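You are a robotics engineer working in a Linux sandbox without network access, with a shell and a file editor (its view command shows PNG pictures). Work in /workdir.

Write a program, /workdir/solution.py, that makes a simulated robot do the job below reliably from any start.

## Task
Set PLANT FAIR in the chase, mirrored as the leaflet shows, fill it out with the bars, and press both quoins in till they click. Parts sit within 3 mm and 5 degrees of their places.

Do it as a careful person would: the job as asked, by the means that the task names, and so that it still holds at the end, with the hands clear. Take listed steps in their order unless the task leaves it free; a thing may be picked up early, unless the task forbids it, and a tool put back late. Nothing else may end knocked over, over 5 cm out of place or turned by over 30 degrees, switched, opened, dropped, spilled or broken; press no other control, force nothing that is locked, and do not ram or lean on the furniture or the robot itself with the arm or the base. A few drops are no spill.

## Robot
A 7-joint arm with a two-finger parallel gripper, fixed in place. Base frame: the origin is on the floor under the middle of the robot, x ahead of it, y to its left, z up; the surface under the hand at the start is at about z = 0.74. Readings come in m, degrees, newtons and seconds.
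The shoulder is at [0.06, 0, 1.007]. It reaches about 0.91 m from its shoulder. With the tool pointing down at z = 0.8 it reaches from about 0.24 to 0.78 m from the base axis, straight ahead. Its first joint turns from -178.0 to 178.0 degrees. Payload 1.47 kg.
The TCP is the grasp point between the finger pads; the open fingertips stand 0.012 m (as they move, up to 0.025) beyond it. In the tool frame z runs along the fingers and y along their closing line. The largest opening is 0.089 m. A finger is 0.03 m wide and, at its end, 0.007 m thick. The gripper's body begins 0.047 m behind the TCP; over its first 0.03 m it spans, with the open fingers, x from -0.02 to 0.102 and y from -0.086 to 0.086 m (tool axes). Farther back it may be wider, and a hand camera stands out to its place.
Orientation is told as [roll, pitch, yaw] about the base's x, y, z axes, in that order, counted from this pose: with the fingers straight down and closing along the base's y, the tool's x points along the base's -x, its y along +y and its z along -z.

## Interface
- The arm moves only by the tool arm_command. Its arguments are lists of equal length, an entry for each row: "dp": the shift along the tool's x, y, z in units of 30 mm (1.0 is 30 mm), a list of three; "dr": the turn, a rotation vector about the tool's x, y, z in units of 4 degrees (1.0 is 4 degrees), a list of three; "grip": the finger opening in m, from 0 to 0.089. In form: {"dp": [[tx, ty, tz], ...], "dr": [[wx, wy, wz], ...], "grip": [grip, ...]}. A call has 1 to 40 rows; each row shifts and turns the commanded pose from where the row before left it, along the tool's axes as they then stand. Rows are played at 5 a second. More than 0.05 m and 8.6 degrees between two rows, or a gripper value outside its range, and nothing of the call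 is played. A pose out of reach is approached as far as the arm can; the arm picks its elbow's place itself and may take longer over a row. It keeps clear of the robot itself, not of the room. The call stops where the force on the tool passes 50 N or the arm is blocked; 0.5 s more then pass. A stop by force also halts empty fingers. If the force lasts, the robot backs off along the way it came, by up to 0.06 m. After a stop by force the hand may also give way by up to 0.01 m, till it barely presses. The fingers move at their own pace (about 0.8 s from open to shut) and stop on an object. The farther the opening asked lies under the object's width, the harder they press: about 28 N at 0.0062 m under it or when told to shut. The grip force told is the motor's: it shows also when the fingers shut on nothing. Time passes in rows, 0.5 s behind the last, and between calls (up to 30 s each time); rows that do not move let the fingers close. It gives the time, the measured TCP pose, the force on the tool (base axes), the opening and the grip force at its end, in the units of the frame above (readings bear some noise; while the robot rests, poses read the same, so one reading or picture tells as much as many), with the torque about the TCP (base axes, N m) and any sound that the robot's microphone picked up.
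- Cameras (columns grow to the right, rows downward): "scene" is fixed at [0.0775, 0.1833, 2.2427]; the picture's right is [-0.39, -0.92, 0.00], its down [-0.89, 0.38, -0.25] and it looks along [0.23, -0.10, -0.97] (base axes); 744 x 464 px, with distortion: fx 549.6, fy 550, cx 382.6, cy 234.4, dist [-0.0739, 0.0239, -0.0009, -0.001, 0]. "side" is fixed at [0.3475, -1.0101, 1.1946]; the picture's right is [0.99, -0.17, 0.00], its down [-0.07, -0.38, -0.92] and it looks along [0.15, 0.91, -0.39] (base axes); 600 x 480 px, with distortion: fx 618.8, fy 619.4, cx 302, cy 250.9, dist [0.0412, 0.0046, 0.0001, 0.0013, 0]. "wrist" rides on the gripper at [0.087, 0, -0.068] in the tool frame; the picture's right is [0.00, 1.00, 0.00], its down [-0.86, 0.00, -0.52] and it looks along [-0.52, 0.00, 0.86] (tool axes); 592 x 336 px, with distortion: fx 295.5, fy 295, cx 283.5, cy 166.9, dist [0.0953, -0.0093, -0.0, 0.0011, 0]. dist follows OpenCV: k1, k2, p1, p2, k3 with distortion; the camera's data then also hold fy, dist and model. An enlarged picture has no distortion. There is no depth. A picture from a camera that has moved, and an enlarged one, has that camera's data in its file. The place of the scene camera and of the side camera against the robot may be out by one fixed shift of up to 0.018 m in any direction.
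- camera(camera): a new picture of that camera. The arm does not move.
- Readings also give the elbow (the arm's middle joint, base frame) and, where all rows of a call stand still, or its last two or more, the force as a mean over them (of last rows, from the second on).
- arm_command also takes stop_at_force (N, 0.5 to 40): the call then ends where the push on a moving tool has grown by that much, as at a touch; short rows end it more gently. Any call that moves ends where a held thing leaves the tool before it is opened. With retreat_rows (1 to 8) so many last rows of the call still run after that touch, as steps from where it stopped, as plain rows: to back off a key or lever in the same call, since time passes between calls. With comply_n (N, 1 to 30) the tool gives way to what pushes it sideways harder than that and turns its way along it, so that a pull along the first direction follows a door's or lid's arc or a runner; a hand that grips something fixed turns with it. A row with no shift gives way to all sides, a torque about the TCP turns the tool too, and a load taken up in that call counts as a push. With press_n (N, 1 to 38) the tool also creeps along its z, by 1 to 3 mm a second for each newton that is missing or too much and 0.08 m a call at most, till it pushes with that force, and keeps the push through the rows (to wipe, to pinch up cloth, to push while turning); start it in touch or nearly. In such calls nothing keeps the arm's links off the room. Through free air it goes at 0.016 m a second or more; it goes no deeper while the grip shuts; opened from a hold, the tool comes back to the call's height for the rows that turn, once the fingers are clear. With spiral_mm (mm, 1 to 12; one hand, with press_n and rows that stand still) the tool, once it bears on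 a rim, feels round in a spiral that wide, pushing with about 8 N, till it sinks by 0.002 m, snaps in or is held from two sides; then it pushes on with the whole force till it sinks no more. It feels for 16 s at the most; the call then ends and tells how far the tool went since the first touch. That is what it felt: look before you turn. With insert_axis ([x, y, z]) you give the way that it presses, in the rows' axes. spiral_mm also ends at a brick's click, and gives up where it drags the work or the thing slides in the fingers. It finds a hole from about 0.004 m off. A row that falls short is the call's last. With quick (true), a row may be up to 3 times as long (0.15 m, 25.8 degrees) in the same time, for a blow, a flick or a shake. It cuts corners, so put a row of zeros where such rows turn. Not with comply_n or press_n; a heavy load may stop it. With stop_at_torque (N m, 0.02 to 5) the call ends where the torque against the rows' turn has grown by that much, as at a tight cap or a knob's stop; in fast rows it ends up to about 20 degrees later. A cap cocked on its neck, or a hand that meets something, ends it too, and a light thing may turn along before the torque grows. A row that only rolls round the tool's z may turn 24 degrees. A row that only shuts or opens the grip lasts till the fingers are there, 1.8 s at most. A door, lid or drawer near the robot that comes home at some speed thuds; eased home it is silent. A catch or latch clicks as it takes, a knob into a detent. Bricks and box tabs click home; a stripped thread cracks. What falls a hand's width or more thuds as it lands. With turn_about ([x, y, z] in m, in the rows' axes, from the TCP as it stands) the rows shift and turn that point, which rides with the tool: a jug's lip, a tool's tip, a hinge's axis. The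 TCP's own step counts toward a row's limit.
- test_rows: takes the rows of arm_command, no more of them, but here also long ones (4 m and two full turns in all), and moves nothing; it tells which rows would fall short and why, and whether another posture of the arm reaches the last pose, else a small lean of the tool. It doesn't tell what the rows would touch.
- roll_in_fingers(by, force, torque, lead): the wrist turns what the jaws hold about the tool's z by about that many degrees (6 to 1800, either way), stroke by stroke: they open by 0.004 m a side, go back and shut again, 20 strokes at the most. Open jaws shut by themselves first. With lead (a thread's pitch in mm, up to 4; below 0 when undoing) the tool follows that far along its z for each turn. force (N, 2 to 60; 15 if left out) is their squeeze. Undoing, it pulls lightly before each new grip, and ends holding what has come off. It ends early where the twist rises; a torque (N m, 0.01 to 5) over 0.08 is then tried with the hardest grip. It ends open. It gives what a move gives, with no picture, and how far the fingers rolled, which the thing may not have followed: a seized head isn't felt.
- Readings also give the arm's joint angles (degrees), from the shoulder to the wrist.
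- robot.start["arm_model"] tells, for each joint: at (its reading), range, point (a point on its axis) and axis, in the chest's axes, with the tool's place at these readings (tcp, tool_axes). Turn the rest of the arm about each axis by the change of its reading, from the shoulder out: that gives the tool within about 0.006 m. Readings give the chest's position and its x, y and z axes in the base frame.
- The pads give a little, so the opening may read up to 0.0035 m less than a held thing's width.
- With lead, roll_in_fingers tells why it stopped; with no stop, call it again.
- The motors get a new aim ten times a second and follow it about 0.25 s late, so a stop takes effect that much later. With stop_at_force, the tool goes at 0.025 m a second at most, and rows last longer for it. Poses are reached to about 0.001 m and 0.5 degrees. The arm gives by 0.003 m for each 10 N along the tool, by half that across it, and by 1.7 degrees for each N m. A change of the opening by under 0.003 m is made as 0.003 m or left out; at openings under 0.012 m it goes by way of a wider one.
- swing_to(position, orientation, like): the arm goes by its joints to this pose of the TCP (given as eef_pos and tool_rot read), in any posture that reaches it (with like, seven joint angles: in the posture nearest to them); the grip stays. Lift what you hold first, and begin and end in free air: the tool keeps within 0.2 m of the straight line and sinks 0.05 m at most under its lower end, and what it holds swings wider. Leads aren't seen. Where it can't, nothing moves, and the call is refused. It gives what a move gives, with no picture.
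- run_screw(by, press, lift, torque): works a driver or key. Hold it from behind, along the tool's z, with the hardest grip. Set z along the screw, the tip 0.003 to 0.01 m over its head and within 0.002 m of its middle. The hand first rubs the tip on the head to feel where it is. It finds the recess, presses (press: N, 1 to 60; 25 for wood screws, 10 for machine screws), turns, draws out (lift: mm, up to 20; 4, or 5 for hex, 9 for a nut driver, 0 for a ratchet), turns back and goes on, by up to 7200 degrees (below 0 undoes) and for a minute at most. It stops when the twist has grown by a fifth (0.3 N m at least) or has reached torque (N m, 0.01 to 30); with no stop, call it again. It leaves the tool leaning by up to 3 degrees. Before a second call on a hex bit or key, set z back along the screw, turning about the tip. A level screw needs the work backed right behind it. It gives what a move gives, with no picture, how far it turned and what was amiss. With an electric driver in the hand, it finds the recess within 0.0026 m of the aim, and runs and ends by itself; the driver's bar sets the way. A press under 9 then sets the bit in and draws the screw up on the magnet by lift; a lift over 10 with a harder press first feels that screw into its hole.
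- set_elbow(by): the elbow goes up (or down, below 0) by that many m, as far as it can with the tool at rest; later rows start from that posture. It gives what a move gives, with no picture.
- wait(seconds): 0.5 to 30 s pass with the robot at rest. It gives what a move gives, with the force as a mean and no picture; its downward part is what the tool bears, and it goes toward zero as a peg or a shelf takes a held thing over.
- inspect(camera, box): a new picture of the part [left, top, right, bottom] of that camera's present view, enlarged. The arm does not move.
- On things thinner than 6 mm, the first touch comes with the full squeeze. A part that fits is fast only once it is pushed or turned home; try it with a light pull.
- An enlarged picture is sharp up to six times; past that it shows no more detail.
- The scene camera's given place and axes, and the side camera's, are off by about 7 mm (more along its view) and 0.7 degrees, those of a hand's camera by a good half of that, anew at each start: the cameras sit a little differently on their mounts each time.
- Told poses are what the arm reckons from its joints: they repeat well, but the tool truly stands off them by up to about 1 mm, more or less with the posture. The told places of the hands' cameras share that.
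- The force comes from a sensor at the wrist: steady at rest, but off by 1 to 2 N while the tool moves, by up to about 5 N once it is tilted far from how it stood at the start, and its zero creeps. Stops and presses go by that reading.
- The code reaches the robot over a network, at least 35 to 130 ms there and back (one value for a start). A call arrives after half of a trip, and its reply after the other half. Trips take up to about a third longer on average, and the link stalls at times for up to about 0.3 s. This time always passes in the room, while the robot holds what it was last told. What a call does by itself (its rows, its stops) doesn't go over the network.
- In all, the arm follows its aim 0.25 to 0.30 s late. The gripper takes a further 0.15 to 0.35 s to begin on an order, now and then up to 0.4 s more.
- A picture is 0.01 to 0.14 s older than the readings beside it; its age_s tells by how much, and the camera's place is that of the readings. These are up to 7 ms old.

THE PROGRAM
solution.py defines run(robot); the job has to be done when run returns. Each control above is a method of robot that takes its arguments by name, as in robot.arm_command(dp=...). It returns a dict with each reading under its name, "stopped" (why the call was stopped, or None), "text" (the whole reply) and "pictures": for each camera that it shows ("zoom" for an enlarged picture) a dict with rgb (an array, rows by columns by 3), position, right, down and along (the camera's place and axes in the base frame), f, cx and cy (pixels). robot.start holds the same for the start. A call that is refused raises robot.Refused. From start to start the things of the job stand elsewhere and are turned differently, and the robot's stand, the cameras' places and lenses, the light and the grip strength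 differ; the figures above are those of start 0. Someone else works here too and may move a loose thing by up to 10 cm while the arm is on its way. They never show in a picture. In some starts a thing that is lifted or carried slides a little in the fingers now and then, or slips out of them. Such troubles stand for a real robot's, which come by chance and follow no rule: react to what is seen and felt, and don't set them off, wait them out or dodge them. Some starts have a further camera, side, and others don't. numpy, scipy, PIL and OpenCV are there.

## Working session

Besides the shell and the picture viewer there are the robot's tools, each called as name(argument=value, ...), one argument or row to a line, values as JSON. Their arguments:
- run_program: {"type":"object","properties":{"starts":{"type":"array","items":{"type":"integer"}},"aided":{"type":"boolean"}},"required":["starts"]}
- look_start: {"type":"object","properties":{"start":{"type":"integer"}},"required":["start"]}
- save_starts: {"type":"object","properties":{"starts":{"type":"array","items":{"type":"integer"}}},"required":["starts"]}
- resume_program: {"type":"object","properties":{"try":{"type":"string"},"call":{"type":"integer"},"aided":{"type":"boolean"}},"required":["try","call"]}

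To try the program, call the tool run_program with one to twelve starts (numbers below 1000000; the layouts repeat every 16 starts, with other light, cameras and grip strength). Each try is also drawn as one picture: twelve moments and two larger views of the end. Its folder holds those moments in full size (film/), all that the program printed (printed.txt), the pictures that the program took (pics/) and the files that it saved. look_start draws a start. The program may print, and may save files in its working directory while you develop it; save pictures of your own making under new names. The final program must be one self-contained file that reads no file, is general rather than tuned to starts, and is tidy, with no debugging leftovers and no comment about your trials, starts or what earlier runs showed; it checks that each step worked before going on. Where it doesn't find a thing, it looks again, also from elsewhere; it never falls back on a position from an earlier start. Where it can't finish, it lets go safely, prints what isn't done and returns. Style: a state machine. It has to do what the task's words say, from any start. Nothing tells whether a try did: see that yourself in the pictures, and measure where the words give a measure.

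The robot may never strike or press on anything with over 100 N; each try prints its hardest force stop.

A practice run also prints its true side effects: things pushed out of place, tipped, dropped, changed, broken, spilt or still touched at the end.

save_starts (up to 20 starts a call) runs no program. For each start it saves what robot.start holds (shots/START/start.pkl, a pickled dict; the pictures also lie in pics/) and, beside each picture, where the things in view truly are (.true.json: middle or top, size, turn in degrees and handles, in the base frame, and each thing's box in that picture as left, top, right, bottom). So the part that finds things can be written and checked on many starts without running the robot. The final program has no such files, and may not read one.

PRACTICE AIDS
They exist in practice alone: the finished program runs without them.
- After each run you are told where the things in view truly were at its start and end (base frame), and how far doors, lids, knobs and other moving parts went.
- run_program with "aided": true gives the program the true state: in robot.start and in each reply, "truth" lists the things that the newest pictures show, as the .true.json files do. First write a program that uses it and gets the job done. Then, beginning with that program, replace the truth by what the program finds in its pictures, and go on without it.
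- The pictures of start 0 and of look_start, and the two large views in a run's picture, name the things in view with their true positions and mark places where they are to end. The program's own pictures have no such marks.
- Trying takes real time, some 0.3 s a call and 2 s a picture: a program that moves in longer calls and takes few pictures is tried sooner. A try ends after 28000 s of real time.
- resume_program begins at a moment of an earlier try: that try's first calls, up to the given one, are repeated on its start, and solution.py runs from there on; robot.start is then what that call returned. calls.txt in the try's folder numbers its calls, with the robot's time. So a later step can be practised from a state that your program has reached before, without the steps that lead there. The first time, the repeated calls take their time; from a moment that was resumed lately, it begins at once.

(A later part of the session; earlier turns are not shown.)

```bash
cd /workdir && cat src/c_vision.py
```

```text
# ------------------------------------------------------------------------------------ vision

class View:
    """One picture of the wrist camera; mount corrects the camera's told pose."""

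    def __init__(self, picture, mount):
        self.rgb = picture['rgb'].astype(np.float32)
        self.focal, self.centre = picture['f'], np.array([picture['cx'], picture['cy']])
        self.told = frame(1000 * np.array(picture['position']))
        self.told[:3, :3] = Rotation.from_matrix(
            np.column_stack([picture['right'], picture['down'], picture['along']])).as_matrix()
        self.pose = self.told @ mount
        smooth = 130 * np.log(cv2.GaussianBlur(self.rgb, (0, 0), 0.7) + 15)
        self.slopes = [cv2.Sobel(smooth, -1, dx, 1 - dx, scale=1 / 8) for dx in (1, 0)]

    def project(self, points):
        seen = apply(inverse(self.pose), points)
        return self.centre + self.focal * seen[..., :2] / np.maximum(seen[..., 2:], 1)

    def shows(self, pixels, margin=2):
        return np.all((pixels >= margin) & (pixels < np.array(self.rgb.shape[1::-1]) - 1 - margin), axis=-1)

    def silhouette(self, parts):
        drawn = np.zeros(self.rgb.shape[:2], np.uint8)
        for part in parts:
            for each in part.shape.boxes:
                pixels = self.project(apply(part.pose, corners(*each)))
                if self.shows(pixels, -150).all():
                    cv2.fillConvexPoly(drawn, cv2.convexHull(np.rint(16 * pixels).astype(np.int32)), 1, shift=4)
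        return drawn

    def edge_profiles(self, pixels, normals, steps):
        """How surely an edge crosses each normal at each of these steps along it."""
        at = pixels[:, None] + normals[:, None] * steps[:, None]
        slope = sum(sample(self.slopes[k], at, cv2.INTER_CUBIC) * normals[:, k, None, None] for k in (0, 1))
        strength = np.linalg.norm(slope, axis=-1)
        peak = (strength > np.roll(strength, 1, 1)) & (strength >= np.roll(strength, -1, 1)) & self.shows(at)
        peak[:, [0, -1]] = False
        return (peak * strength ** 2 / (strength ** 2 + 6.0 ** 2)).astype(np.float32)


def sample(image, pixels, how=cv2.INTER_LINEAR):
    return cv2.remap(image, pixels.astype(np.float32), None, how, borderMode=cv2.BORDER_REPLICATE)


def facing(view, shape, pose):
    """The edge samples that are turned to the camera, not hidden, and lie in its picture."""
    edges = shape.edges
    sight = apply(inverse(pose), view.pose[:3, 3]) - edges[:, 0]
    sight /= np.linalg.norm(sight, axis=1, keepdims=True)
    shown = np.einsum('nkd,nd->nk', edges[:, 2:], sight).max(axis=1) > 0.1
    for low, high in shape.boxes[:shape.solid]:
        enters, leaves = np.sort([(side - edges[:, 0]) / sight for side in (low + 0.1, high - 0.1)], axis=0)
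        shown &= leaves.min(axis=1) < np.maximum(enters.max(axis=1), 0)
    return edges[shown & view.shows(view.project(apply(pose, edges[:, 0])), 4)]


def across_edges(view, edges, pose):
    """Where these edge samples lie in the picture, and their normals there."""
    pixels = view.project(apply(pose, edges[:, 0]))
    normals = (view.project(apply(pose, edges[:, 0] + edges[:, 1])) - pixels) @ [[0, 1], [-1, 0]]
    return pixels, normals / np.linalg.norm(normals, axis=1, keepdims=True)


def edge_support(views, shape, pose):
    """The directions of the model's edge samples that face the cameras, and how surely the pictures show each."""
    directions, support = [np.zeros((0, 3))], [np.zeros(0)]
    for view in views:
        seen = facing(view, shape, pose)
        if len(seen):
            near = max(1.5, 0.9 * view.focal / np.linalg.norm(view.pose[:3, 3] - pose[:3, 3]))
            directions.append(seen[:, 1])
            support.append(view.edge_profiles(*across_edges(view, seen, pose), np.linspace(-near, near, 13)).max(axis=1))
    return np.concatenate(directions), np.concatenate(support)


def agreement(views, shape, pose):
    """The share of a model's lengthwise or of its crosswise edges that the pictures show, whichever is less."""
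    directions, support = edge_support(views, shape, pose)
    groups = [np.abs(directions[:, axis]) > 0.7 for axis in (0, 1)]
    return min(support[group].mean() if group.sum() >= 4 else 0.0 for group in groups)


def evidence(views, part):
    return np.sum(edge_support(views, part.shape, part.pose)[1] - 0.6) / 50


def fit_edges(views, shape, pose, spread):
    """Moves a model within about spread (shift and turn, in its own axes) onto the pictures' edges.

    Returns the pose and the share of the model's edges that the pictures show there.
    """
    random = np.random.default_rng(0)
    spread = np.array(spread, float)
    pitch, score = 0.25, 0.0
    for scale in (1, 0.3, 0.1):
        marks = [(view, seen[:, 0], *across_edges(view, seen, pose))
                 for view in views for seen in [facing(view, shape, pose)] if len(seen) >= 20]
        if not marks:
            return pose, 0.0
        gains = np.array([edge_misses(marks, shifted(pose, shape, step)) for step in 0.01 * scale * np.diag(spread)]) / 0.01
        half = int((2.5 * np.linalg.norm(gains, axis=0).max() + 4) / pitch)
        peaks = np.concatenate([view.edge_profiles(pixels, normals, pitch * np.arange(-half, half + 1))
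                                for view, _, pixels, normals in marks])
        mean, scatter = np.zeros(6), np.eye(6)
        for _ in range(8):
            tries = random.multivariate_normal(mean, scatter, 1500 if scale == 1 else 400)
            offsets = tries @ gains
            blur = max(0.7, 0.2 * offsets.std(axis=0).mean()) / pitch
            support = np.minimum(cv2.GaussianBlur(peaks, (0, 1), blur) * blur * np.sqrt(2 * np.pi), 1)
            columns = np.clip(np.rint(offsets / pitch).astype(int) + half, 0, 2 * half)
            scores = support[np.arange(len(peaks)), columns].mean(axis=1)
            best = np.argsort(scores - 0.002 * scale * np.sum(tries ** 2, axis=1))[-30:]
            mean, scatter, score = tries[best].mean(axis=0), 1.5 * np.cov(tries[best].T), scores[best].mean()
        pose = shifted(pose, shape, mean * scale * spread)
    return pose, score


def as_seen(view, shape, pose):
    """The shape with just those edge samples that this view shows, each moved onto its edge in the picture."""
    edges, steps = facing(view, shape, pose), np.linspace(-3.5, 3.5, 29)
    pixels, normals = across_edges(view, edges, pose)
    peaks, seen = view.edge_profiles(pixels, normals, steps), inverse(view.pose) @ pose
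    shifts = steps[peaks.argmax(axis=1)] * apply(seen, edges[:, 0])[:, 2] / view.focal
    edges[:, 0] += shifts[:, None] * normals @ seen[:2, :3]
    return replace(shape, edges=edges[peaks.max(axis=1) > 0.4], solid=0)


def shifted(pose, shape, step):
    """The pose after a shift and a turn about the shape's middle."""
    return pose @ frame(shape.middle + step[:3], step[3:]) @ frame(-shape.middle)


def edge_misses(marks, pose):
    """How far, at this pose, each edge sample lies beside the pixel that marks it."""
    return np.concatenate([np.sum((view.project(apply(pose, points)) - pixels) * normals, axis=1)
                           for view, points, pixels, normals in marks])


def resect(views, chase, spread):
    """The camera's seat on the hand and the chase's pose that agree best with these views; None if one fails."""
    marks = []
    for view in views:
        pose, score = fit_edges([view], CHASE, chase, spread)
        say('  resect', score)
        if score < 0.5:
            return None
        seen = facing(view, CHASE, pose)
        marks.append((view, seen[:, 0], *across_edges(view, seen, pose)))

    def poses(x):
        return frame(x[:3], x[3:6]), chase @ flat(x[6], x[7], 0, x[8])

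    def misses(x):
        mount, pose = poses(x)
        for view in views:
            view.pose = view.told @ mount
        return edge_misses(marks, pose)
    x = least_squares(misses, np.zeros(9)).x
    say('cal', x[:6], poses(x)[1][:3, 3], yaw_of(poses(x)[1]), np.std(misses(x)))
    return poses(x)


@dataclass(eq=False)
class Part:
    shape: Shape
    pose: np.ndarray

    def footprint(self, margin=0.0):
        (x0, y0, _), (x1, y1, _) = self.shape.extent + [[-margin], [margin]]
        return apply(self.pose, np.c_[rectangle(x0, x1, y0, y1), np.full(4, self.shape.middle[2])])

    def area(self, margin):
        """Points all over the footprint."""
        corner, along, _, across = self.footprint(margin)
        shares = np.linspace(0, 1, 30)[:, None, None]
        return corner + shares * (along - corner) + shares.swapaxes(0, 1) * (across - corner)

    def middle(self):
        return apply(self.pose, self.shape.middle)

    def top(self):
        return apply(self.pose, corners(*self.shape.extent))[:, 2].max()

    def bottom(self):
        return apply(self.pose, corners(*self.shape.extent))[:, 2].min()

    def lean(self):
        return np.degrees(np.arccos(min(self.pose[2, 2], 1)))

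    def level(self):
        return self.top() - self.bottom() < self.shape.extent[1, 2] + 3.5

    def covers(self, points, margin):
        """Which of these points lie in it or under it."""
        local, (low, high) = apply(inverse(self.pose), points), self.shape.extent
        return np.all(local < high + margin, axis=1) & np.all(local[:, :2] > low[:2] - margin, axis=1)

    def distance(self, point):
        return np.linalg.norm(self.pose[:2, 3] - point[:2])

    def turn_to(self, pose):
        return wrap(yaw_of(pose) - yaw_of(self.pose), 180 if self.shape.two_way else 360)


# Maps of the table have one cell for each square millimetre; rows run along x, columns along y.
MAP_CORNER, MAP_SIZE = np.array([150, -750]), (900, 1500)


def paint(image, polygon, value):
    cells = (np.asarray(polygon)[:, :2] - MAP_CORNER)[:, ::-1]
    cv2.fillPoly(image, [np.rint(cells * 16).astype(np.int32)], value, shift=4)


def under(image, points):
    cells = np.clip(np.rint(points[..., :2] - MAP_CORNER).astype(int), 0, np.array(MAP_SIZE) - 1)
    return image[cells[..., 0], cells[..., 1]]


def relief(fixtures, parts, table):
    """A map of how high the fixtures and these parts stand over the table."""
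    heights = np.zeros_like(fixtures)
    for part in sorted(parts, key=Part.top):
        paint(heights, part.footprint(), part.top() - table)
    return np.maximum(heights, fixtures)


def morph(mask, operation, size):
    return cv2.morphologyEx(mask.astype(np.uint8), operation, cv2.getStructuringElement(cv2.MORPH_ELLIPSE, (size, size)))


def patches(mask, least):
    """The middle, length, width and yaw of each patch in a map."""
    for contour in cv2.findContours(mask.astype(np.uint8), cv2.RETR_EXTERNAL, cv2.CHAIN_APPROX_SIMPLE)[0]:
        if cv2.contourArea(contour) >= least:
            middle, (a, b), yaw = cv2.minAreaRect(contour[:, 0, ::-1] + MAP_CORNER.astype(np.int32))
            yield (np.array(middle), a, b, yaw) if a >= b else (np.array(middle), b, a, yaw + 90)


def tint_of(rgb):
    return np.log((rgb[..., ::2] + 4) / (rgb[..., 1:2] + 4))


def colour_masks(rgb, grey):
    """Sorts pixels by colour; grey is the tint that this camera gives to a grey thing."""
    red, blue = np.moveaxis(tint_of(rgb) - grey, -1, 0)
    depth, hue = np.hypot(red, blue), np.degrees(np.arctan2(-blue, red))
    table = (red < -0.045) & (red + blue < -0.11)
    return {'table': table, 'metal': ~table & (depth < 0.1), 'red': (depth > 0.2) & (np.abs(hue) < 30),
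            'wood': (depth > 0.12) & (hue >= 30) & (hue < 70), 'brass': (depth > 0.2) & (hue >= 70) & (hue < 105)}


def silhouette_match(view, part, grey):
    """How well the part's silhouette agrees with what hides the table there."""
    drawn = view.silhouette([part])
    near = morph(drawn, cv2.MORPH_DILATE, 17) > 0
    hidden = ~colour_masks(cv2.blur(view.rgb, (3, 3))[near], grey)['table']
    return np.sum(hidden & drawn[near]) / max(np.sum(hidden | drawn[near]), 1)


def identify(view, shapes, pose, spread, grey):
    """Which of these shapes lies at about this pose, either way round, and how."""
    fits = [Part(shape, fit_edges([view], shape, pose @ flat(0, 0, 0, turn), spread)[0])
            for shape in shapes for turn in ((0,) if shape.two_way else (0, 180))]
    return max(fits, key=lambda part: evidence([view], part) + 3 * silhouette_match(view, part, grey))


def type_template(name):
    """Where the top of a block shows wood, with a rim of 2 mm around it."""
    fine, size = 4, np.array([TYPE_LENGTH, TYPE_WIDTHS[name]]) + 4
    image = np.zeros(size * fine, np.float32)
    image[2 * fine:-2 * fine, 2 * fine:-2 * fine] = 1
    cv2.fillPoly(image, [np.rint((outline * (-1, 1) + size[::-1] / 2) * fine - 0.5).astype(np.int32)
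                         for outline in GLYPHS[name]], 0)
    return cv2.GaussianBlur(cv2.resize(image, tuple(size[::-1]), interpolation=cv2.INTER_AREA), (0, 0), 0.7)


TEMPLATES = {name: type_template(name) for name in GLYPHS}


def read_type(warmth, around):
    """For each letter: how well it matches in a picture of red less blue that is centred on around, and where."""
    for name, template in TEMPLATES.items():
        match = cv2.matchTemplate(warmth, template, cv2.TM_CCOEFF_NORMED)
        cell = np.unravel_index(match.argmax(), match.shape)
        yield match[cell], Part(SHAPES[name], around @ flat(*(cell - (np.array(match.shape) - 1) / 2)))


def square(half, z=0.0):
    steps = np.arange(-half, half + 1.0)
    return np.stack(np.meshgrid(steps, steps, z, indexing='ij'), axis=-1)[:, :, 0]


class Survey:
    """The table as these views show it from above, at the height of the parts' tops."""

    def __init__(self, views, table, grey=None):
        self.views, self.table = views, table
        cells = np.moveaxis(np.indices(MAP_SIZE, np.float32), 0, -1) + MAP_CORNER
        points = np.dstack([cells, np.full(MAP_SIZE, table + TYPE_BODY)])
        self.rgb = np.zeros(MAP_SIZE + (3,), np.float32)
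        nearest, layers = np.full(MAP_SIZE, np.inf), []
        for view in views:
            pixels = view.project(points)
            seen, rgb = view.shows(pixels), sample(view.rgb, pixels)
            distance = np.where(seen, np.linalg.norm(cells - view.pose[:2, 3], axis=-1), np.inf)
            self.rgb[distance < nearest] = rgb[distance < nearest]
            nearest = np.minimum(nearest, distance)
            layers.append((seen, cv2.blur(rgb, (3, 3))[seen]))
        self.seen = np.isfinite(nearest)
        self.grey = np.median(tint_of(self.rgb[self.seen]), axis=0) + 0.12 if grey is None else grey
        covered = self.seen.copy()
        for seen, rgb in layers:
            covered[seen] &= ~colour_masks(rgb, self.grey)['table']
        self.covered = morph(morph(covered, cv2.MORPH_CLOSE, 3), cv2.MORPH_OPEN, 5)

    def find_chase(self):
        """Roughly where the chase is, or None."""
        depth = cv2.distanceTransform(morph(self.covered, cv2.MORPH_CLOSE, 7), cv2.DIST_L2, 5)
        for middle, length, width, yaw in patches(depth > 60, 4000):
            if abs(length + 120 - np.ptp(PLATE[:, 1])) < 30 and abs(width + 120 - np.ptp(PLATE[:, 0])) < 30:
                return flat(*middle, self.table + BED_HIGH, wrap(yaw + 90, 180))
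        return None

    def best_view(self, part):
        def rank(view):
            whole = view.shows(view.project(apply(part.pose, corners(*part.shape.extent))), 6).mean()
            return whole, -part.distance(view.pose[:, 3])
        return max(self.views, key=rank)

    def find_parts(self, chase):
        """The parts that lie on the table."""
        free = self.covered.copy()
        for outline in (PLATE, CLAMPS):
            paint(free, apply(chase, np.c_[outline + 3 * np.sign(outline), np.zeros(4)]), 0)
        core = cv2.distanceTransform(free, cv2.DIST_L2, 5) > 40
        free &= cv2.distanceTransform(np.uint8(~core), cv2.DIST_L2, 5) > 43
        masks = colour_masks(cv2.blur(self.rgb, (3, 3)), self.grey)
        parts = []
        for find in (self.find_bars, self.find_type, self.find_bars):
            for part in find(masks, free):
                parts.append(part)
                paint(free, part.footprint(4), 0)
        return parts

    def find_bars(self, masks, free):
        parts = []
        for colour in ('wood', 'metal', 'red', 'brass'):
            mask = morph(morph(masks[colour] & free, cv2.MORPH_CLOSE, 3), cv2.MORPH_OPEN, 7)
            for middle, length, width, yaw in patches(mask, 400):
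                pose = flat(*middle, self.table, yaw)
                shapes = [shape for name in SHAPES if name not in GLYPHS for shape in RESTING[name]
                          if shape.colour == colour and abs(shape.size[0] + 3 - length) < 13 and width < 45]
                if shapes:
                    view = self.best_view(Part(shapes[0], pose))
                    part = identify(view, shapes, pose, (3, 3, 0, 0, 0, 2), self.grey)
                    if edge_support([view], part.shape, part.pose)[1].mean() > 0.62:
                        parts.append(part)
        return parts

    def find_type(self, masks, free):
        warmth = self.rgb[..., ::2] @ np.float32(np.exp(-self.grey) * (1, -1))
        matches = []
        for middle, length, _, _ in patches(morph(masks['wood'] & free, cv2.MORPH_CLOSE, 15) & free, 250):
            for yaw in range(0, 360, 5):
                around = flat(*middle, self.table, yaw)
                cells = apply(around, square(max(length // 2 + 8, 30)))[..., :2] - MAP_CORNER
                matches += read_type(sample(warmth, cells[..., ::-1]), around)
        tried, fits, parts = [], [], []
        for match, part in sorted(matches, key=lambda found: -found[0]):
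            rivals = [other for other in tried if other.distance(part.pose[:, 3]) < 15]
            if match > 0.55 and len(rivals) < 4 and not any(
                    other.shape is part.shape and abs(other.turn_to(part.pose)) < 25 for other in rivals):
                tried.append(part)
                pose, score = fit_edges([self.best_view(part)], part.shape, part.pose, (1, 1, 0, 0, 0, 2))
                fits.append((match + score, Part(part.shape, pose)))
        for score, part in sorted(fits, key=lambda fit: -fit[0]):
            if score > 1.3 and all(other.distance(part.pose[:, 3]) > 15 for other in parts):
                parts.append(part)
                DEBUG.append((part.shape.name,round(float(score),2),round(float(max([m for m,p in fits if p.distance(part.pose[:,3])<15 and p is not part],default=0)),2)))
        return parts

    def fixtures(self, chase, parts):
        """A map of how high the chase and the large things stand over the table, and the small things left over."""
        rest = self.covered.copy()
        for outline in [apply(chase, np.c_[o + 8 * np.sign(o), np.zeros(4)]) for o in (PLATE, CLAMPS)] + \
                [part.footprint(12) for part in parts]:
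            paint(rest, outline, 0)
        rest = morph(rest, cv2.MORPH_OPEN, 7)
        heights, oddments = np.where(self.seen, 0, 40).astype(np.float32), []
        light = self.rgb.mean(axis=-1)
        count, labels, stats, _ = cv2.connectedComponentsWithStats(rest)
        for k in range(1, count):
            thing, area = labels == k, stats[k, cv2.CC_STAT_AREA]
            if area < 5500:
                oddments += [Part(oddment(length, width), flat(*middle, self.table, yaw))
                             for middle, length, width, yaw in patches(thing, 0)]
            elif area > 15000 and np.median(light[thing]) > 0.9 * np.median(light[self.seen]):
                ramp = cv2.dilate(LEAFLET_SLOPE * np.cumsum(thing, axis=0, dtype=np.float32), np.ones((1, 81)))
                heights = np.where(np.maximum.accumulate(thing, axis=0), ramp + 10, heights)
            else:
                heights[thing] = np.maximum(heights[thing], 40)
        for outline, height in ((PLATE, BED_HIGH), (CLAMPS, BED_HIGH + WALL_HIGH),
                                (OUTSIDE, BED_HIGH + WALL_HIGH), (OPENING, BED_HIGH)):
            paint(heights, apply(chase, np.c_[outline, np.zeros(len(outline))]), height)
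        return heights, oddments


def changes(view, earlier, chase):
    """Where a view of the chase differs by more than a shadow from one that was taken from the same place."""
    plane = apply(chase, np.c_[PLATE, np.full(4, WALL_HIGH)])
    warp = cv2.getPerspectiveTransform(np.float32(earlier.project(plane)), np.float32(view.project(plane)))
    before = cv2.warpPerspective(earlier.rgb, warp, view.rgb.shape[1::-1], borderMode=cv2.BORDER_REPLICATE)
    now, before = (np.dstack([tint_of(rgb), np.log(rgb.mean(axis=-1) + 15)])
                   for rgb in (cv2.blur(view.rgb, (3, 3)), cv2.blur(before, (3, 3))))
    before += np.median(now - before, axis=(0, 1))
    return np.any((now > cv2.dilate(before, None) + (0.1, 0.1, 0.08))
                  | (now < cv2.erode(before, None) - (0.1, 0.1, 0.4)), axis=-1)


def additions(view, known, colour, grey):
    """Where a view shows what these known things don't explain, if a part of this colour is among them."""
    alike, others = (morph(view.silhouette([part for part in known if (part.shape.colour == colour) == same]),
                           cv2.MORPH_DILATE, 5) > 0 for same in (True, False))
    return ~alike & (~others | colour_masks(cv2.blur(view.rgb, (3, 3)), grey)[colour])


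def likelihood(view, new, colour, grey):
    """From -1 to 1: how well each pixel suits a part of this colour that wasn't there before."""
    masks = colour_masks(cv2.blur(view.rgb, (3, 3)), grey)
    both = morph(morph(new & masks[colour], cv2.MORPH_OPEN, 2), cv2.MORPH_CLOSE, 13) > 0
    cue = np.select([masks['table'], both, new, masks[colour]], [-1, 1, 0.3, -0.1], -0.5)
    return np.pad(cv2.GaussianBlur(np.float32(cue[1:-1, 1:-1]), (0, 0), 1), 1)


def leeway(shape, shift, turn, level):
    """A spread for fits, with less turn about the short axes of a long part; a level part keeps its height."""
    turns = turn * np.minimum(1, 55 / np.maximum(np.roll(shape.size, 1), np.roll(shape.size, 2)))
    return np.r_[shift * np.ones(3), turns] * ((1, 1, 0, 0, 0, 1) if level else 1)


def fit_silhouette(views, cues, shape, pose, spread):
    """Moves a shape's body till it covers the most of these likelihoods; returns that area and the pose."""
    points, normals = [], []
    for axis, side in itertools.product(range(3), (-0.5, 0.5)):
        counts = np.where(np.arange(3) == axis, 1, np.clip(shape.size // 4, 4, 14)).astype(int)
        shares = (np.array(list(np.ndindex(*counts))) + 0.5) / counts - 0.5 + side * np.eye(3)[axis]
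        points.append(shares * shape.size)
        normals += [2 * side * np.eye(3)[axis] * np.prod(shape.size) / shape.size[axis] / len(shares)] * len(shares)
    points, normals = np.concatenate(points), np.array(normals)
    centred, random = pose @ frame(shape.middle), np.random.default_rng(0)
    mean, scatter = np.zeros(6), np.eye(6)
    for _ in range(10):
        tries = random.multivariate_normal(mean, scatter, 250)
        turns = centred[:3, :3] @ Rotation.from_rotvec(tries[:, 3:] * spread[3:], degrees=True).as_matrix()
        middles = apply(centred, tries[:, :3] * spread[:3])
        areas = -2 * np.sum(tries ** 2, axis=1)
        for view, cue in zip(views, cues):
            sight = view.pose[:3, 3] - middles
            shown = np.einsum('nij,ni->nj', turns, sight / np.linalg.norm(sight, axis=1, keepdims=True)) @ normals.T
            pixels = view.project(points @ turns.swapaxes(1, 2) + middles[:, None])
            areas += np.sum(np.maximum(shown, 0) * sample(cue, pixels), axis=1) / len(views)
        best = np.argsort(areas)[-25:]
        mean, scatter = tries[best].mean(axis=0), 1.5 * np.cov(tries[best].T)
    return areas[best].mean(), shifted(pose, shape, mean * spread)


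def lump(views, cues, near):
    """The middle and the yaw of the likeliest lump near a point of the table that all views show, or None."""
    steps = np.arange(-135, 136, 3)
    cells = near + np.stack(np.meshgrid(steps, steps, np.arange(4, 50, 5), indexing='ij'), axis=-1)
    filled = np.min([sample(cue, view.project(cells.reshape(len(steps), -1, 3))) for view, cue in zip(views, cues)], axis=0)
    filled = np.maximum(filled, 0).reshape(cells.shape[:3]) ** 2
    count, labels = cv2.connectedComponents(morph(morph(filled.sum(axis=-1) > 1, cv2.MORPH_OPEN, 2), cv2.MORPH_CLOSE, 5))
    if count < 2:
        return None
    nearness = np.exp(-np.sum((cells - near) ** 2, axis=-1) / (2 * 70 ** 2))
    weights = max((filled * (labels == k)[..., None] for k in range(1, count)), key=lambda w: np.sum(w * nearness)).ravel()
    points = cells.reshape(-1, 3)
    return (np.average(points, axis=0, weights=weights),
            angle_of(np.linalg.eigh(np.cov(points[:, :2].T, aweights=weights))[1][:, 1]))


def polished(views, part, level):
    """The best of the fits that start near the best one so far."""
    random, shape = np.random.default_rng(0), part.shape
    for scale in np.linspace(2, 0.5, 8 if level else 24):
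        spread = scale * leeway(shape, 1.2 + shape.size / 70, 5, level)
        start = shifted(part.pose, shape, spread * random.normal(size=6))
        part = max(part, Part(shape, fit_edges(views, shape, start, spread)[0]), key=lambda fit: evidence(views, fit))
    return part


def settled(views, part, ground, table):
    """The part set level on what lies under it, if it was seen about so."""
    floor = table + under(ground, part.area(-3)).max()
    if not part.level() or abs(part.pose[2, 3] - floor) > 4:
        return part
    pose = flat(*part.pose[:2, 3], floor, yaw_of(part.pose))
    return Part(part.shape, fit_edges(views, part.shape, pose, leeway(part.shape, 0.7, 1, level=True))[0])


def locate(views, cues, name, near, ground):
    """How the part of this name lies near a point of the table, level on the ground or not; None if it isn't seen."""
    found = lump(views, cues, near)
    if found is None:
        return None
    (middle, yaw), fits = found, []
    for level, enough in ((True, 0.85), (False, 0.7)):
        rough = []
        for shape in RESTING[name]:
            foot = near[2] + under(ground, middle) if level else middle[2] - shape.middle[2]
            for turn in range(0, 180 if shape.two_way else 360, 45 if name in GLYPHS else 180):
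                start = flat(*middle[:2], foot, yaw + turn)
                area, pose = fit_silhouette(views, cues, shape, start, leeway(shape, 3 + shape.size / 10, 15, level))
                if not any(other is shape and np.linalg.norm(turn_of(inverse(known) @ pose)) < 5 for _, known, other in rough):
                    rough.append((area, pose, shape))
        most = max(max(area for area, _, _ in rough), 200)

        def rank(fit):
            return evidence(views, fit[0]) + 3 * fit[1] / max(most, 1200) + 0.3 * fit[2] - fit[0].lean() / 100
        finer = [(Part(shape, fit_edges(views, shape, pose, leeway(shape, 2, 5, level))[0]), area, level)
                 for area, pose, shape in rough if area > 0.75 * most]
        fits += [(polished(views, part, level), area, level) for part, area, _ in sorted(finer, key=rank)[-3:]]
        if fits:
            part = max(fits, key=rank)[0]
            support = edge_support(views, part.shape, part.pose)[1]
            say('  locate', level, [(str(f[0].shape.upright), round(float(rank(f)), 2), round(f[1]), round(f[0].lean())) for f in sorted(fits, key=rank)[:-4:-1]], support.mean())
            if support.sum() > enough * len(support):
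                return settled(views, part, ground, near[2])
    return None
```

```bash
cd /workdir && cat src/d_arm.py src/e_plan.py
```

```text
# --------------------------------------------------------------------------------------- arm

SHOULDER = np.array([60.0, 0.0, 1007.0])
ARM_LENGTH, WRIST_BACK, WRIST_ASIDE = 648.8, 246.8, 76.0
OPEN, FINGER_WIDE = 89.0, 30.0
FINGER_BACK = ((6.6, 0), (6.6, 8), (13.2, 8.3), (13.2, 16), (14, 24), (16, 28), (26, 42))    # (thick, from the tip)
LENS = np.array([87.0, 0.0, -68.0])
FAR_BOX, HELD_BOX = [104, 0, 464, 204], [28, 0, 556, 300]       # ahead of the fingers; with them
SIGHT = 21.0        # the middle of FAR_BOX lies this far off the fingers' direction
INNER = (380, 580)  # between these distances from the shoulder the hand can turn freely
HIGH = 950.0        # and at this height it is well over the parts
CARRY = 42.0        # a carried part's foot keeps this far over the table
DOWN = np.diag([1.0, -1.0, -1.0, 1.0])


class Setback(Exception):
    """A step hasn't worked, and the table has to be looked at again."""


def fingertips(opening):
    """How far the fingers reach beyond the TCP."""
    return np.interp(opening, (0, 12, 20, 30, 45, 60, 75, 89), (24.3, 25.3, 25.2, 25.0, 23.7, 21.2, 17.3, 12.3))


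def hand(position, yaw, tilt=0.0):
    """The TCP's pose with the camera toward yaw, and the fingers leaning that way by tilt."""
    return flat(*position, yaw) @ frame(turn=(0, -tilt, 0)) @ DOWN


def raised(pose, by):
    return flat(0, 0, by) @ pose


def drawn_back(pose):
    """Back along the fingers, till they are over the parts."""
    return pose @ frame((0, 0, 32 / min(pose[2, 2], -0.7)))


def around_shoulder(radius, bearing, z):
    return SHOULDER * (1, 1, 0) + radius * heading(bearing) + z * UP


def to_polar(pose):
    """Radius, bearing and height of the TCP; the hand's twist against the arm; its lean outward and sideways."""
    offset = pose[:2, 3] - SHOULDER[:2]
    local = flat(0, 0, 0, -angle_of(offset)) @ pose
    lean = np.degrees(np.arccos(np.clip(-local[2, 2], -1, 1))) * heading(angle_of(local[:2, 2]))
    twist = yaw_of(frame(turn=np.cross(UP, lean)) @ local)
    return np.array([np.linalg.norm(offset), angle_of(offset), pose[2, 3], twist, *lean[:2]])


def from_polar(radius, bearing, z, twist, outward, sideways):
    return (flat(*around_shoulder(radius, bearing, z), bearing) @ frame(turn=(sideways, -outward, 0))
            @ flat(0, 0, 0, twist) @ DOWN)


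def reachable(pose, spare=4.0, inner=240):
    wrist = apply(pose, (0, 0, -WRIST_BACK)) - SHOULDER
    along = wrist @ pose[:3, 2]
    stretch = np.hypot(along, np.sqrt(wrist @ wrist - along ** 2) - WRIST_ASIDE)
    twist, lean = abs(to_polar(pose)[3]), np.linalg.norm(to_polar(pose)[4:])
    return stretch < ARM_LENGTH - spare and np.linalg.norm(wrist[:2]) > inner and twist < 165 - 0.7 * lean


def way(start, goal, pace, eased=True):
    """Poses from start to goal that go around the shoulder, at most pace apart."""
    a, b = to_polar(start), to_polar(goal)
    change = b - a
    length = np.linalg.norm(change[:3] * (1, np.radians(max(a[0], b[0])), 1))
    turn = abs(change[1] + change[3]) + np.linalg.norm(change[4:]) + np.radians(abs(change[1])) * np.linalg.norm(b[4:])
    count = int(np.ceil(max(length / pace, turn / 8.2) * (1.25 if eased else 1)))
    shares = np.arange(1, count + 1) / max(count, 1)
    if eased:
        shares -= 0.25 * np.sin(2 * np.pi * shares) / (2 * np.pi)
    return [from_polar(*(a + share * change)) for share in shares]


def viewpoint(point, pose, distance):
    """The pose, turned like this one, from which the camera has this point in the middle of FAR_BOX."""
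    sight = LENS + distance * np.array([-np.sin(np.radians(SIGHT)), 0, np.cos(np.radians(SIGHT))])
    return frame(point - apply(pose, sight)) @ pose


class Arm:
    def __init__(self, robot):
        self.robot = robot
        self.opening = OPEN
        self.mount = np.eye(4)
        self.note(robot.start)

    def note(self, reply):
        self.reply = reply
        self.pose = frame(1000 * np.array(reply['eef_pos']))
        self.pose[:3, :3] = Rotation.from_euler('xyz', reply['tool_rot'], degrees=True).as_matrix() * (-1, 1, -1)
        self.aim = self.pose
        self.width = 1000 * reply['gripper_width']

    def swing(self, pose):
        """Goes there by the joints, into the posture with the elbow up."""
        angles = Rotation.from_matrix(pose[:3, :3] * (-1, 1, -1)).as_euler('xyz', degrees=True)
        _, bearing, _, twist, _, _ = to_polar(pose).tolist()
        try:
            self.note(self.robot.swing_to(position=(pose[:3, 3] / 1000).tolist(), orientation=angles.tolist(),
                                          like=[bearing, 0, 0, 110, 0, 55, -twist]))
        except self.robot.Refused:
            say('  REFUSED', to_polar(pose))
            self.move(pose, rest=2)
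        if self.reply['stopped']:
            raise Setback(self.reply['stopped'])

    def play(self, poses, rest=0, **options):
        """Goes through these poses, one for each row; tells whether it got to the last.

        The arm ends each move a little off its aim, so over short moves the aim is taken as a running mean.
        """
        poses = [self.aim] + poses
        steps = [inverse(a) @ b for a, b in zip(poses, poses[1:])] + [np.eye(4)] * rest
        for first in range(0, len(steps), 40):
            rows = steps[first:first + 40]
            self.note(self.robot.arm_command(dp=[(row[:3, 3] / 30).tolist() for row in rows],
                                             dr=[(turn_of(row) / 4).tolist() for row in rows],
                                             grip=[self.opening / 1000] * len(rows), **options))
            if 'left the tool' in (self.reply['stopped'] or ''):
                raise Setback('a part has slipped out of the fingers')
            if self.reply['stopped'] or any('out of reach' in key for key in self.reply):
                return False
        miss = inverse(poses[-1]) @ self.pose
        if sum(np.linalg.norm(step[:3, 3]) for step in steps) < 60 and np.linalg.norm(miss[:3, 3]) < 2.5:
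            self.aim = poses[-1] @ frame(0.4 * miss[:3, 3], 0.4 * turn_of(miss)) if len(poses) > 1 else poses[0]
        return True

    def move(self, *goals, pace=48, rest=0):
        """Goes through free air."""
        poses = [self.aim]
        for goal in goals:
            poses += way(poses[-1], goal, pace)
        if not self.play(poses[1:], rest):
            raise Setback(self.reply['stopped'] or 'a pose is out of reach')

    def travel(self, goal):
        """Takes the empty hand there; it turns and sweeps round only high up and well short of the leaflet."""
        start, end = (from_polar(np.clip(radius, *INNER), bearing, max(z, HIGH), twist, 0, 0)
                      for radius, bearing, z, twist, _, _ in map(to_polar, (self.pose, goal)))
        self.move(start)
        self.swing(end)
        self.move(goal, rest=2)

    def feel(self, goal, force=4.0, pace=4.0, rest=0):
        """Goes slowly till it touches something; tells whether the way was free."""
        return self.play(way(self.aim, goal, pace, eased=False), rest, stop_at_force=force)

    def grip(self, opening):
        self.opening = float(np.clip(opening, 0, OPEN))
        self.play([], rest=5)

    def look(self, box=FAR_BOX):
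        return View(self.robot.inspect(camera='wrist', box=box)['pictures']['zoom'], self.mount)


# ---------------------------------------------------------------------------------- planning

OVER_BARS, ON_TYPE = BAR_HIGH + 1.3, TYPE_HIGH - 0.3


@dataclass(eq=False)
class Slot:
    """A part's place in the chase, and how it gets there."""
    name: str
    place: np.ndarray       # in the chase's frame
    pack: tuple             # it is put this far to the head and the left of there, so that the last parts go in
    tips: float             # the fingertips' height over the part's foot in the grip
    floor: float            # the height over the bed that they keep, to clear the neighbours
    entry: tuple = (0, 0)   # the part is let down this far short of its goal,
    sweep: tuple = (0, 0)   # after coming from this much farther off, over the bars, to square up the type,
    drop: tuple = (0, 0)    # and is let go this far short of its goal, to be pushed the rest of the way
    part: Part = None       # what sits there
    locked: bool = False
    tries: list = field(default_factory=list)       # what has been done toward it so far

    def goal(self, chase):
        return chase @ flat(*self.pack) @ self.place

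    def holds(self, part, chase):
        """Whether this part sits here as it should; at first it also has to leave room for those to come."""
        place = chase @ self.place
        offset = (inverse(chase) @ part.pose - self.place)[:2, 3]
        roomy = offset.min() > -1.5 or 'quoin' in self.name or 'nudge' in self.tries
        return (part.shape.upright is None and roomy and np.linalg.norm(offset) < 2.3 and abs(part.turn_to(place)) < 3.5
                and part.top() < place[2, 3] + part.shape.extent[1, 2] + 2.8)

    def seen_in(self, views, chase):
        """Follows its part in these views of the chase; tells whether they show it there, level on the bed."""
        tops = self.part.shape.from_above()
        for shift, turn in ((1, 1.5), (3, 5)):
            pose, score = fit_edges(views, tops, self.part.pose, leeway(tops, shift, turn, level=True))
            tilted = fit_edges(views, tops, pose, leeway(tops, 2, 3, level=False))[1]
            off = inverse(chase) @ pose
            if shift > 1 or tilted > score + 0.1 or np.linalg.norm(off[:2, 3] - self.place[:2, 3]) > 1.8 or agreement(views, tops, pose) < 0.75: say('  check', self.name, score, tilted, agreement(views, tops, pose), off[:2, 3] - self.place[:2, 3], wrap(yaw_of(off) - yaw_of(self.place), 180))
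            if agreement(views, tops, pose) > 0.68 and score > tilted - 0.16:
                self.part.pose = pose
                return True
        return False

    def done(self):
        return self.part is not None and (self.locked or 'quoin' not in self.name)


def forme():
    """The places in the leaflet's order."""
    def row(x, names):
        edges = 67 - np.cumsum([0] + [TYPE_WIDTHS[name] for name in names])
        return [Slot(name, flat(x, y), (0.9, 0.7), 12, OVER_BARS, (-2, -2))
                for name, y in zip(names, (edges[1:] + edges[:-1]) / 2)]
    return [Slot('long metal bar', flat(57, 0, 0, 90), (0.85, 0), 3, 0, (-19, 0), drop=(-19, 0)),
            Slot('short metal bar', flat(-12.5, 79.5), (-0.2, 0.8), 3, 0, (0, -19), drop=(0, -19)),
            *row(23.5, 'TNALP'),
            Slot('reglet', flat(-4, -4, 0, 90), (0.9, 0.6), 3, 0, (-19, -2), drop=(-19, 0)),
            *row(-31.5, ['flower', *'RIAF', 'flower']),
            Slot('long wooden bar', flat(-61, -4, 0, 90), (0.6, 0.7), 9.5, ON_TYPE, (0, -2), (-2.5, 0)),
            Slot('short wooden bar', flat(-12.5, -83.5), (0.2, 0.1), 9.5, ON_TYPE, (0, 0), (0, -2.5)),
            Slot('long quoin', flat(-78.3, 0, 0, 90), (0, 0), 7, OVER_BARS),
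            Slot('short quoin', flat(0, -100.8), (0, 0), 7, OVER_BARS)]


@dataclass(eq=False)
class Grasp:
    purpose: str            # 'set', 'fetch', 'turn' or, with shut fingers on the part's top, 'nudge' or 'drag'
    part: Part
    hold: np.ndarray        # the TCP's pose in the part's frame
    width: float
    opening: float = 0.0
    shut: np.ndarray = None     # for a fetch: the hold once the fingers have squared the part up
    start: np.ndarray = None    # for a turn: the TCP's pose where it begins,
    end: np.ndarray = None      # and for a turn, a nudge or a drag where it ends

    def pose(self):
        return self.part.pose @ self.hold


@functools.lru_cache
def hand_points(opening):
    """Points on the underside of the fingers, the gripper and the wrist, in the tool's frame."""
    tip = fingertips(opening)
    points = [(x, side * (opening / 2 + share * thick), tip - back) for x in np.linspace(-15, 15, 7)
              for side in (-1, 1) for thick, back in FINGER_BACK for share in (0, 0.5, 1)]
    points += itertools.product(np.linspace(-20, 102, 11), np.linspace(-1, 1, 11) * (59 + 0.3 * opening), (-47, -77))
    points += [55 * heading(angle) + z * UP for angle in range(0, 360, 45) for z in (-100, -160, -220)]
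    return np.array(points)


def on_floor(pose, width, floor):
    """This pose, raised or lowered till the lowest corner of the fingers is at this height."""
    tips = corners((-FINGER_WIDE / 2, -width / 2, fingertips(width)), (FINGER_WIDE / 2, width / 2, fingertips(width)))
    return raised(pose, floor - apply(pose, tips)[:, 2].min())


def pinch(point, yaw, tilt, width, at):
    """The pose that has this point at[0] along the pads and at[1] up from the fingertips."""
    return hand(point, yaw, tilt) @ frame((-at[0], 0, at[1] - fingertips(width)))


def usable(pose):
    """Whether the arm reaches a grasp, the way to it, and the way up."""
    return all(map(reachable, (pose, drawn_back(pose), raised(pose, CARRY))))


class Planner:
    """Chooses grasps and free spots for a slot's part from the heights of all else on the table."""

    def __init__(self, heights, table, slot, chase):
        self.heights = cv2.dilate(heights, np.ones((4, 4)))
        self.table, self.slot, self.chase, self.place = table, slot, chase, chase @ slot.place

    def plan(self, part):
        """What to do next with this part; what has just been tried three times is passed over."""
        ways = (self.nudge, self.next_grasp, self.grasp_to_fetch, self.drag, lambda part: self.grasp_to_fetch(part, (3,)))
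        grasps = filter(None, (plan(part) for plan in ways))
        return next((grasp for grasp in grasps if self.slot.tries[-3:] != 3 * [grasp.purpose]), None)

    def clear(self, pose, opening):
        points = apply(pose, hand_points(opening))
        return np.all(points[:, 2] - self.table > under(self.heights, points) + 1.8)

    def has_room(self, part, margin):
        return not under(self.heights, part.area(margin)).any()

    def feasible(self, grasp):
        """Whether the hand gets to this grasp and can shut; sets the opening to come with."""
        pose = grasp.pose()
        if not (self.clear(pose, grasp.width) and usable(pose)):
            return False
        for opening in np.minimum(grasp.width + np.array([12, 9, 6, 18, 26, 36, 48, 62]), OPEN):
            if all(self.clear(each, opening) and not grasp.part.covers(apply(each, hand_points(opening)), 2).any()
                   for each in (pose @ frame((0, 0, -back)) for back in (0, 12, 25, 50))):
                grasp.opening = opening
                return True
        return False

    def next_grasp(self, part):
        if not part.level():
            return None
        if part.shape.upright is None:
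            return self.grasp_to_set(part)
        return self.grasp_to_turn(part) if part.shape.size[0] < 80 else self.grasp_to_roll(part)

    def grasp_to_set(self, part):
        """An upright grasp with which the part can go straight to its place."""
        shape, grasps = part.shape, []
        for side in (0, 180):
            if shape.name in GLYPHS:    # along the block, the fingers short of its left neighbour
                width, yaw, point = shape.size[0], side + 90, (0, min(0, (shape.size[1] - FINGER_WIDE) / 2 - 1.5), 0)
            else:                       # across the bar, with one end in the camera's view
                width, yaw, point = shape.size[1], side, max(0, shape.size[0] / 2 - 76) * heading(side)
            hold = on_floor(hand(point, yaw), width, self.slot.tips)
            if usable(self.place @ hold):
                grasps += [Grasp('set', Part(shape, part.pose @ flat(0, 0, 0, turn)), hold, width)
                           for turn in ((0, 180) if shape.two_way else (0,))]

        def twisting(grasp):
            here, there = to_polar(grasp.pose())[3], to_polar(self.place @ grasp.hold)[3]
            return abs(here - there) + abs(here)
        return next(filter(self.feasible, sorted(grasps, key=twisting)), None)

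    def grasp_to_fetch(self, part, depths=None):
        """Any grasp that lifts the part, the straighter and the deeper the better."""
        middle, size, options = part.shape.extent.mean(axis=0), np.ptp(part.shape.extent, axis=0), []
        top, skews = part.shape.size[2], range(-60, 61, 10) if self.has_room(part, 0) else (0,)
        for across, side, skew, tilt in itertools.product((0, 1), (0, 180), skews, (0, 12, 22, 30, 38, 45)):
            yaw = side + 90 * (1 - across)
            lean = np.degrees(np.arccos(np.clip(-(part.pose @ hand(middle, yaw + skew, tilt))[2, 2], -1, 1)))
            for share, depth in itertools.product((0, -0.12, 0.12, -0.25, 0.25, -0.38, 0.38),
                                                  depths or (top - 3, top / 2, 5.5)):
                if size[across] < 55 and lean < 50 and (abs(share) < 0.3 or size[1 - across] > 100):
                    cost = (lean + tilt) / 60 + abs(skew) / 10 + abs(share) * (20 if part.shape.colour == 'metal' else 8)
                    options.append((cost + 8 * (1 - depth / top) ** 2, across, yaw, skew, tilt, share, top - depth))
        for _, across, yaw, skew, tilt, share, tips in sorted(options):
            point, width = middle + share * size * (across, 1 - across, 0), size[across]
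            hold, shut = (on_floor(pinch(point, yaw + turn, tilt, width, (-min(tilt / 5, 6), 6)), width, tips)
                          for turn in (skew, 0))
            grasp = Grasp('fetch', part, hold, width, shut=shut)
            if self.feasible(grasp):
                return grasp
        return None

    def grasp_to_turn(self, part):
        """A grasp by the ends that rolls a toppled block or quoin most of the way back onto its foot."""
        shape = part.shape
        axis = shape.upright / 90
        width = abs(shape.size @ axis)
        grasps = []
        for yaw in (angle_of(axis) + 90, angle_of(axis) - 90):
            tilts = (-20, 52) if np.cross(heading(yaw), UP) @ axis > 0 else (52, -20)
            holds = [on_floor(pinch(shape.middle, yaw, tilt, width, (-7, 2)), width, 1.9) for tilt in tilts]
            sunk = Part(shape, holds[1] @ inverse(holds[0])).bottom()
            end = raised(part.pose @ holds[1], max(0, -sunk))
            if usable(end) and self.clear(end, OPEN):
                grasps.append(Grasp('turn', part, holds[0], width, start=part.pose @ holds[0], end=end))
        return next(filter(self.feasible, grasps), None) if self.has_room(part, 15) else None

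    def grasp_to_roll(self, part):
        """A grasp across a bar that lies on its side, to roll it over till it is past its balance.

        The reglet has to go so far that the lower finger needs room under it; a corner of the chase gives that.
        """
        _, width, high = part.shape.size
        roll, options = np.degrees(np.arctan2(width, high)) + 10, []
        if high > width and self.has_room(part, 25):
            options = [(on_floor(hand((0, 0, 0), side), width, high - 8), part.pose, (SHOULDER - part.middle()) * (1, 1, 0))
                       for side in (0, 180)]
        elif high < width:
            for (yaw, across, along), corner, end, side in itertools.product(
                    ((180, HEAD, SIDE), (90, SIDE, HEAD), (-90, SIDE, HEAD)), (-1, 1), (-1, 1), (0, 180)):
                wall = self.chase @ flat(0, 0, WALL_HIGH, yaw)
                rest = wall @ flat(across + WALL / 2 - 3 - width / 2, corner * (along + WALL - 15), 0, 90 * corner * end)
                options.append((on_floor(hand((36 * end, 0, 0), side), width, 3), rest, wall[:3, 0]))
        grasps = []
        for hold, rest, toward in options:
            sense = np.sign(rest[:3, 1] @ toward)
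            edge = frame((0, sense * width / 2, 0))
            rolled = rest @ edge @ frame(turn=(-sense * roll, 0, 0)) @ inverse(edge) @ hold
            if usable(rest @ hold) and reachable(rolled, 15, inner=215) and self.clear(rolled, width + 12):
                grasps.append(Grasp('turn', part, hold, width, start=rest @ hold, end=raised(rolled, -2)))
        return next(filter(self.feasible, sorted(grasps, key=lambda grasp: abs(to_polar(grasp.end)[3]))), None)

    def touch(self, purpose, part, shift, turn=0):
        """Where the shut fingers can press on the part and give it this shift and turn."""
        part = Part(part.shape, flat(*part.middle()[:2], part.top(), yaw_of(part.pose)))
        goal = flat(*shift[:2]) @ part.pose @ flat(0, 0, 0, turn)
        for yaw, aside in itertools.product((0, 180, 90, 270), (0, -1, 1, -2.5, 2.5, -4, 4)):
            hold = on_floor(hand((0, aside, 0), yaw), 0, 0)
            if all(usable(pose) and self.clear(raised(pose, 1.5), 0) for pose in (part.pose @ hold, goal @ hold)):
                return Grasp(purpose, part, hold, 0, end=goal @ hold)
        return None

    def nudge(self, part):
        """Slides a part that stands on the bed near its place into it."""
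        goal = self.slot.goal(self.chase)
        if (part.shape.upright is None and part.top() < goal[2, 3] + part.shape.extent[1, 2] + 2.8
                and part.distance(goal[:, 3]) < 30 and abs(part.turn_to(goal)) < 50):
            return self.touch('nudge', part, (goal - part.pose)[:, 3], part.turn_to(goal))
        return None

    def drag(self, part):
        """Slides the part to where the fingers have the most room around it."""
        def blocked(shift, margin):
            return np.mean(under(self.heights, part.area(margin) + shift) > part.bottom() - self.table + 3)
        shifts = [shift for angle in range(0, 360, 15) for shift in itertools.takewhile(
            lambda shift: blocked(shift, -3) < blocked(0, -3) + 0.01, np.arange(4, 45, 4)[:, None] * heading(angle))]
        shifts.sort(key=lambda shift: blocked(shift, 14) + np.linalg.norm(shift) / 2000)
        return next(filter(None, (self.touch('drag', part, shift) for shift in shifts[:20])), None)

    def spot(self, pose, shape, held, width):
        """Where the hand, now at this pose, can set the held part level on the table for its next grasp."""
        here = pose @ held
        twist = yaw_of(here) - to_polar(here)[1]
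        options = sorted(itertools.product(range(400, 641, 20), range(-60, 61, 3), range(-90, 91, 30)), key=lambda option: (
            np.linalg.norm(around_shoulder(*option[:2], here[2, 3]) - here[:3, 3]) + 2 * abs(option[2])))
        for choosy, margin in ((True, 32), (True, 20), (False, 20), (False, 8)):
            for radius, bearing, turn in options:
                part = Part(shape, flat(*around_shoulder(radius, bearing, self.table), twist + bearing + turn))
                spot = part.pose @ inverse(held)
                if (self.has_room(part, margin) and reachable(spot, 30) and self.clear(raised(spot, 3), width + 14)
                        and (not choosy or self.next_grasp(part))):
                    return spot
        return None
```

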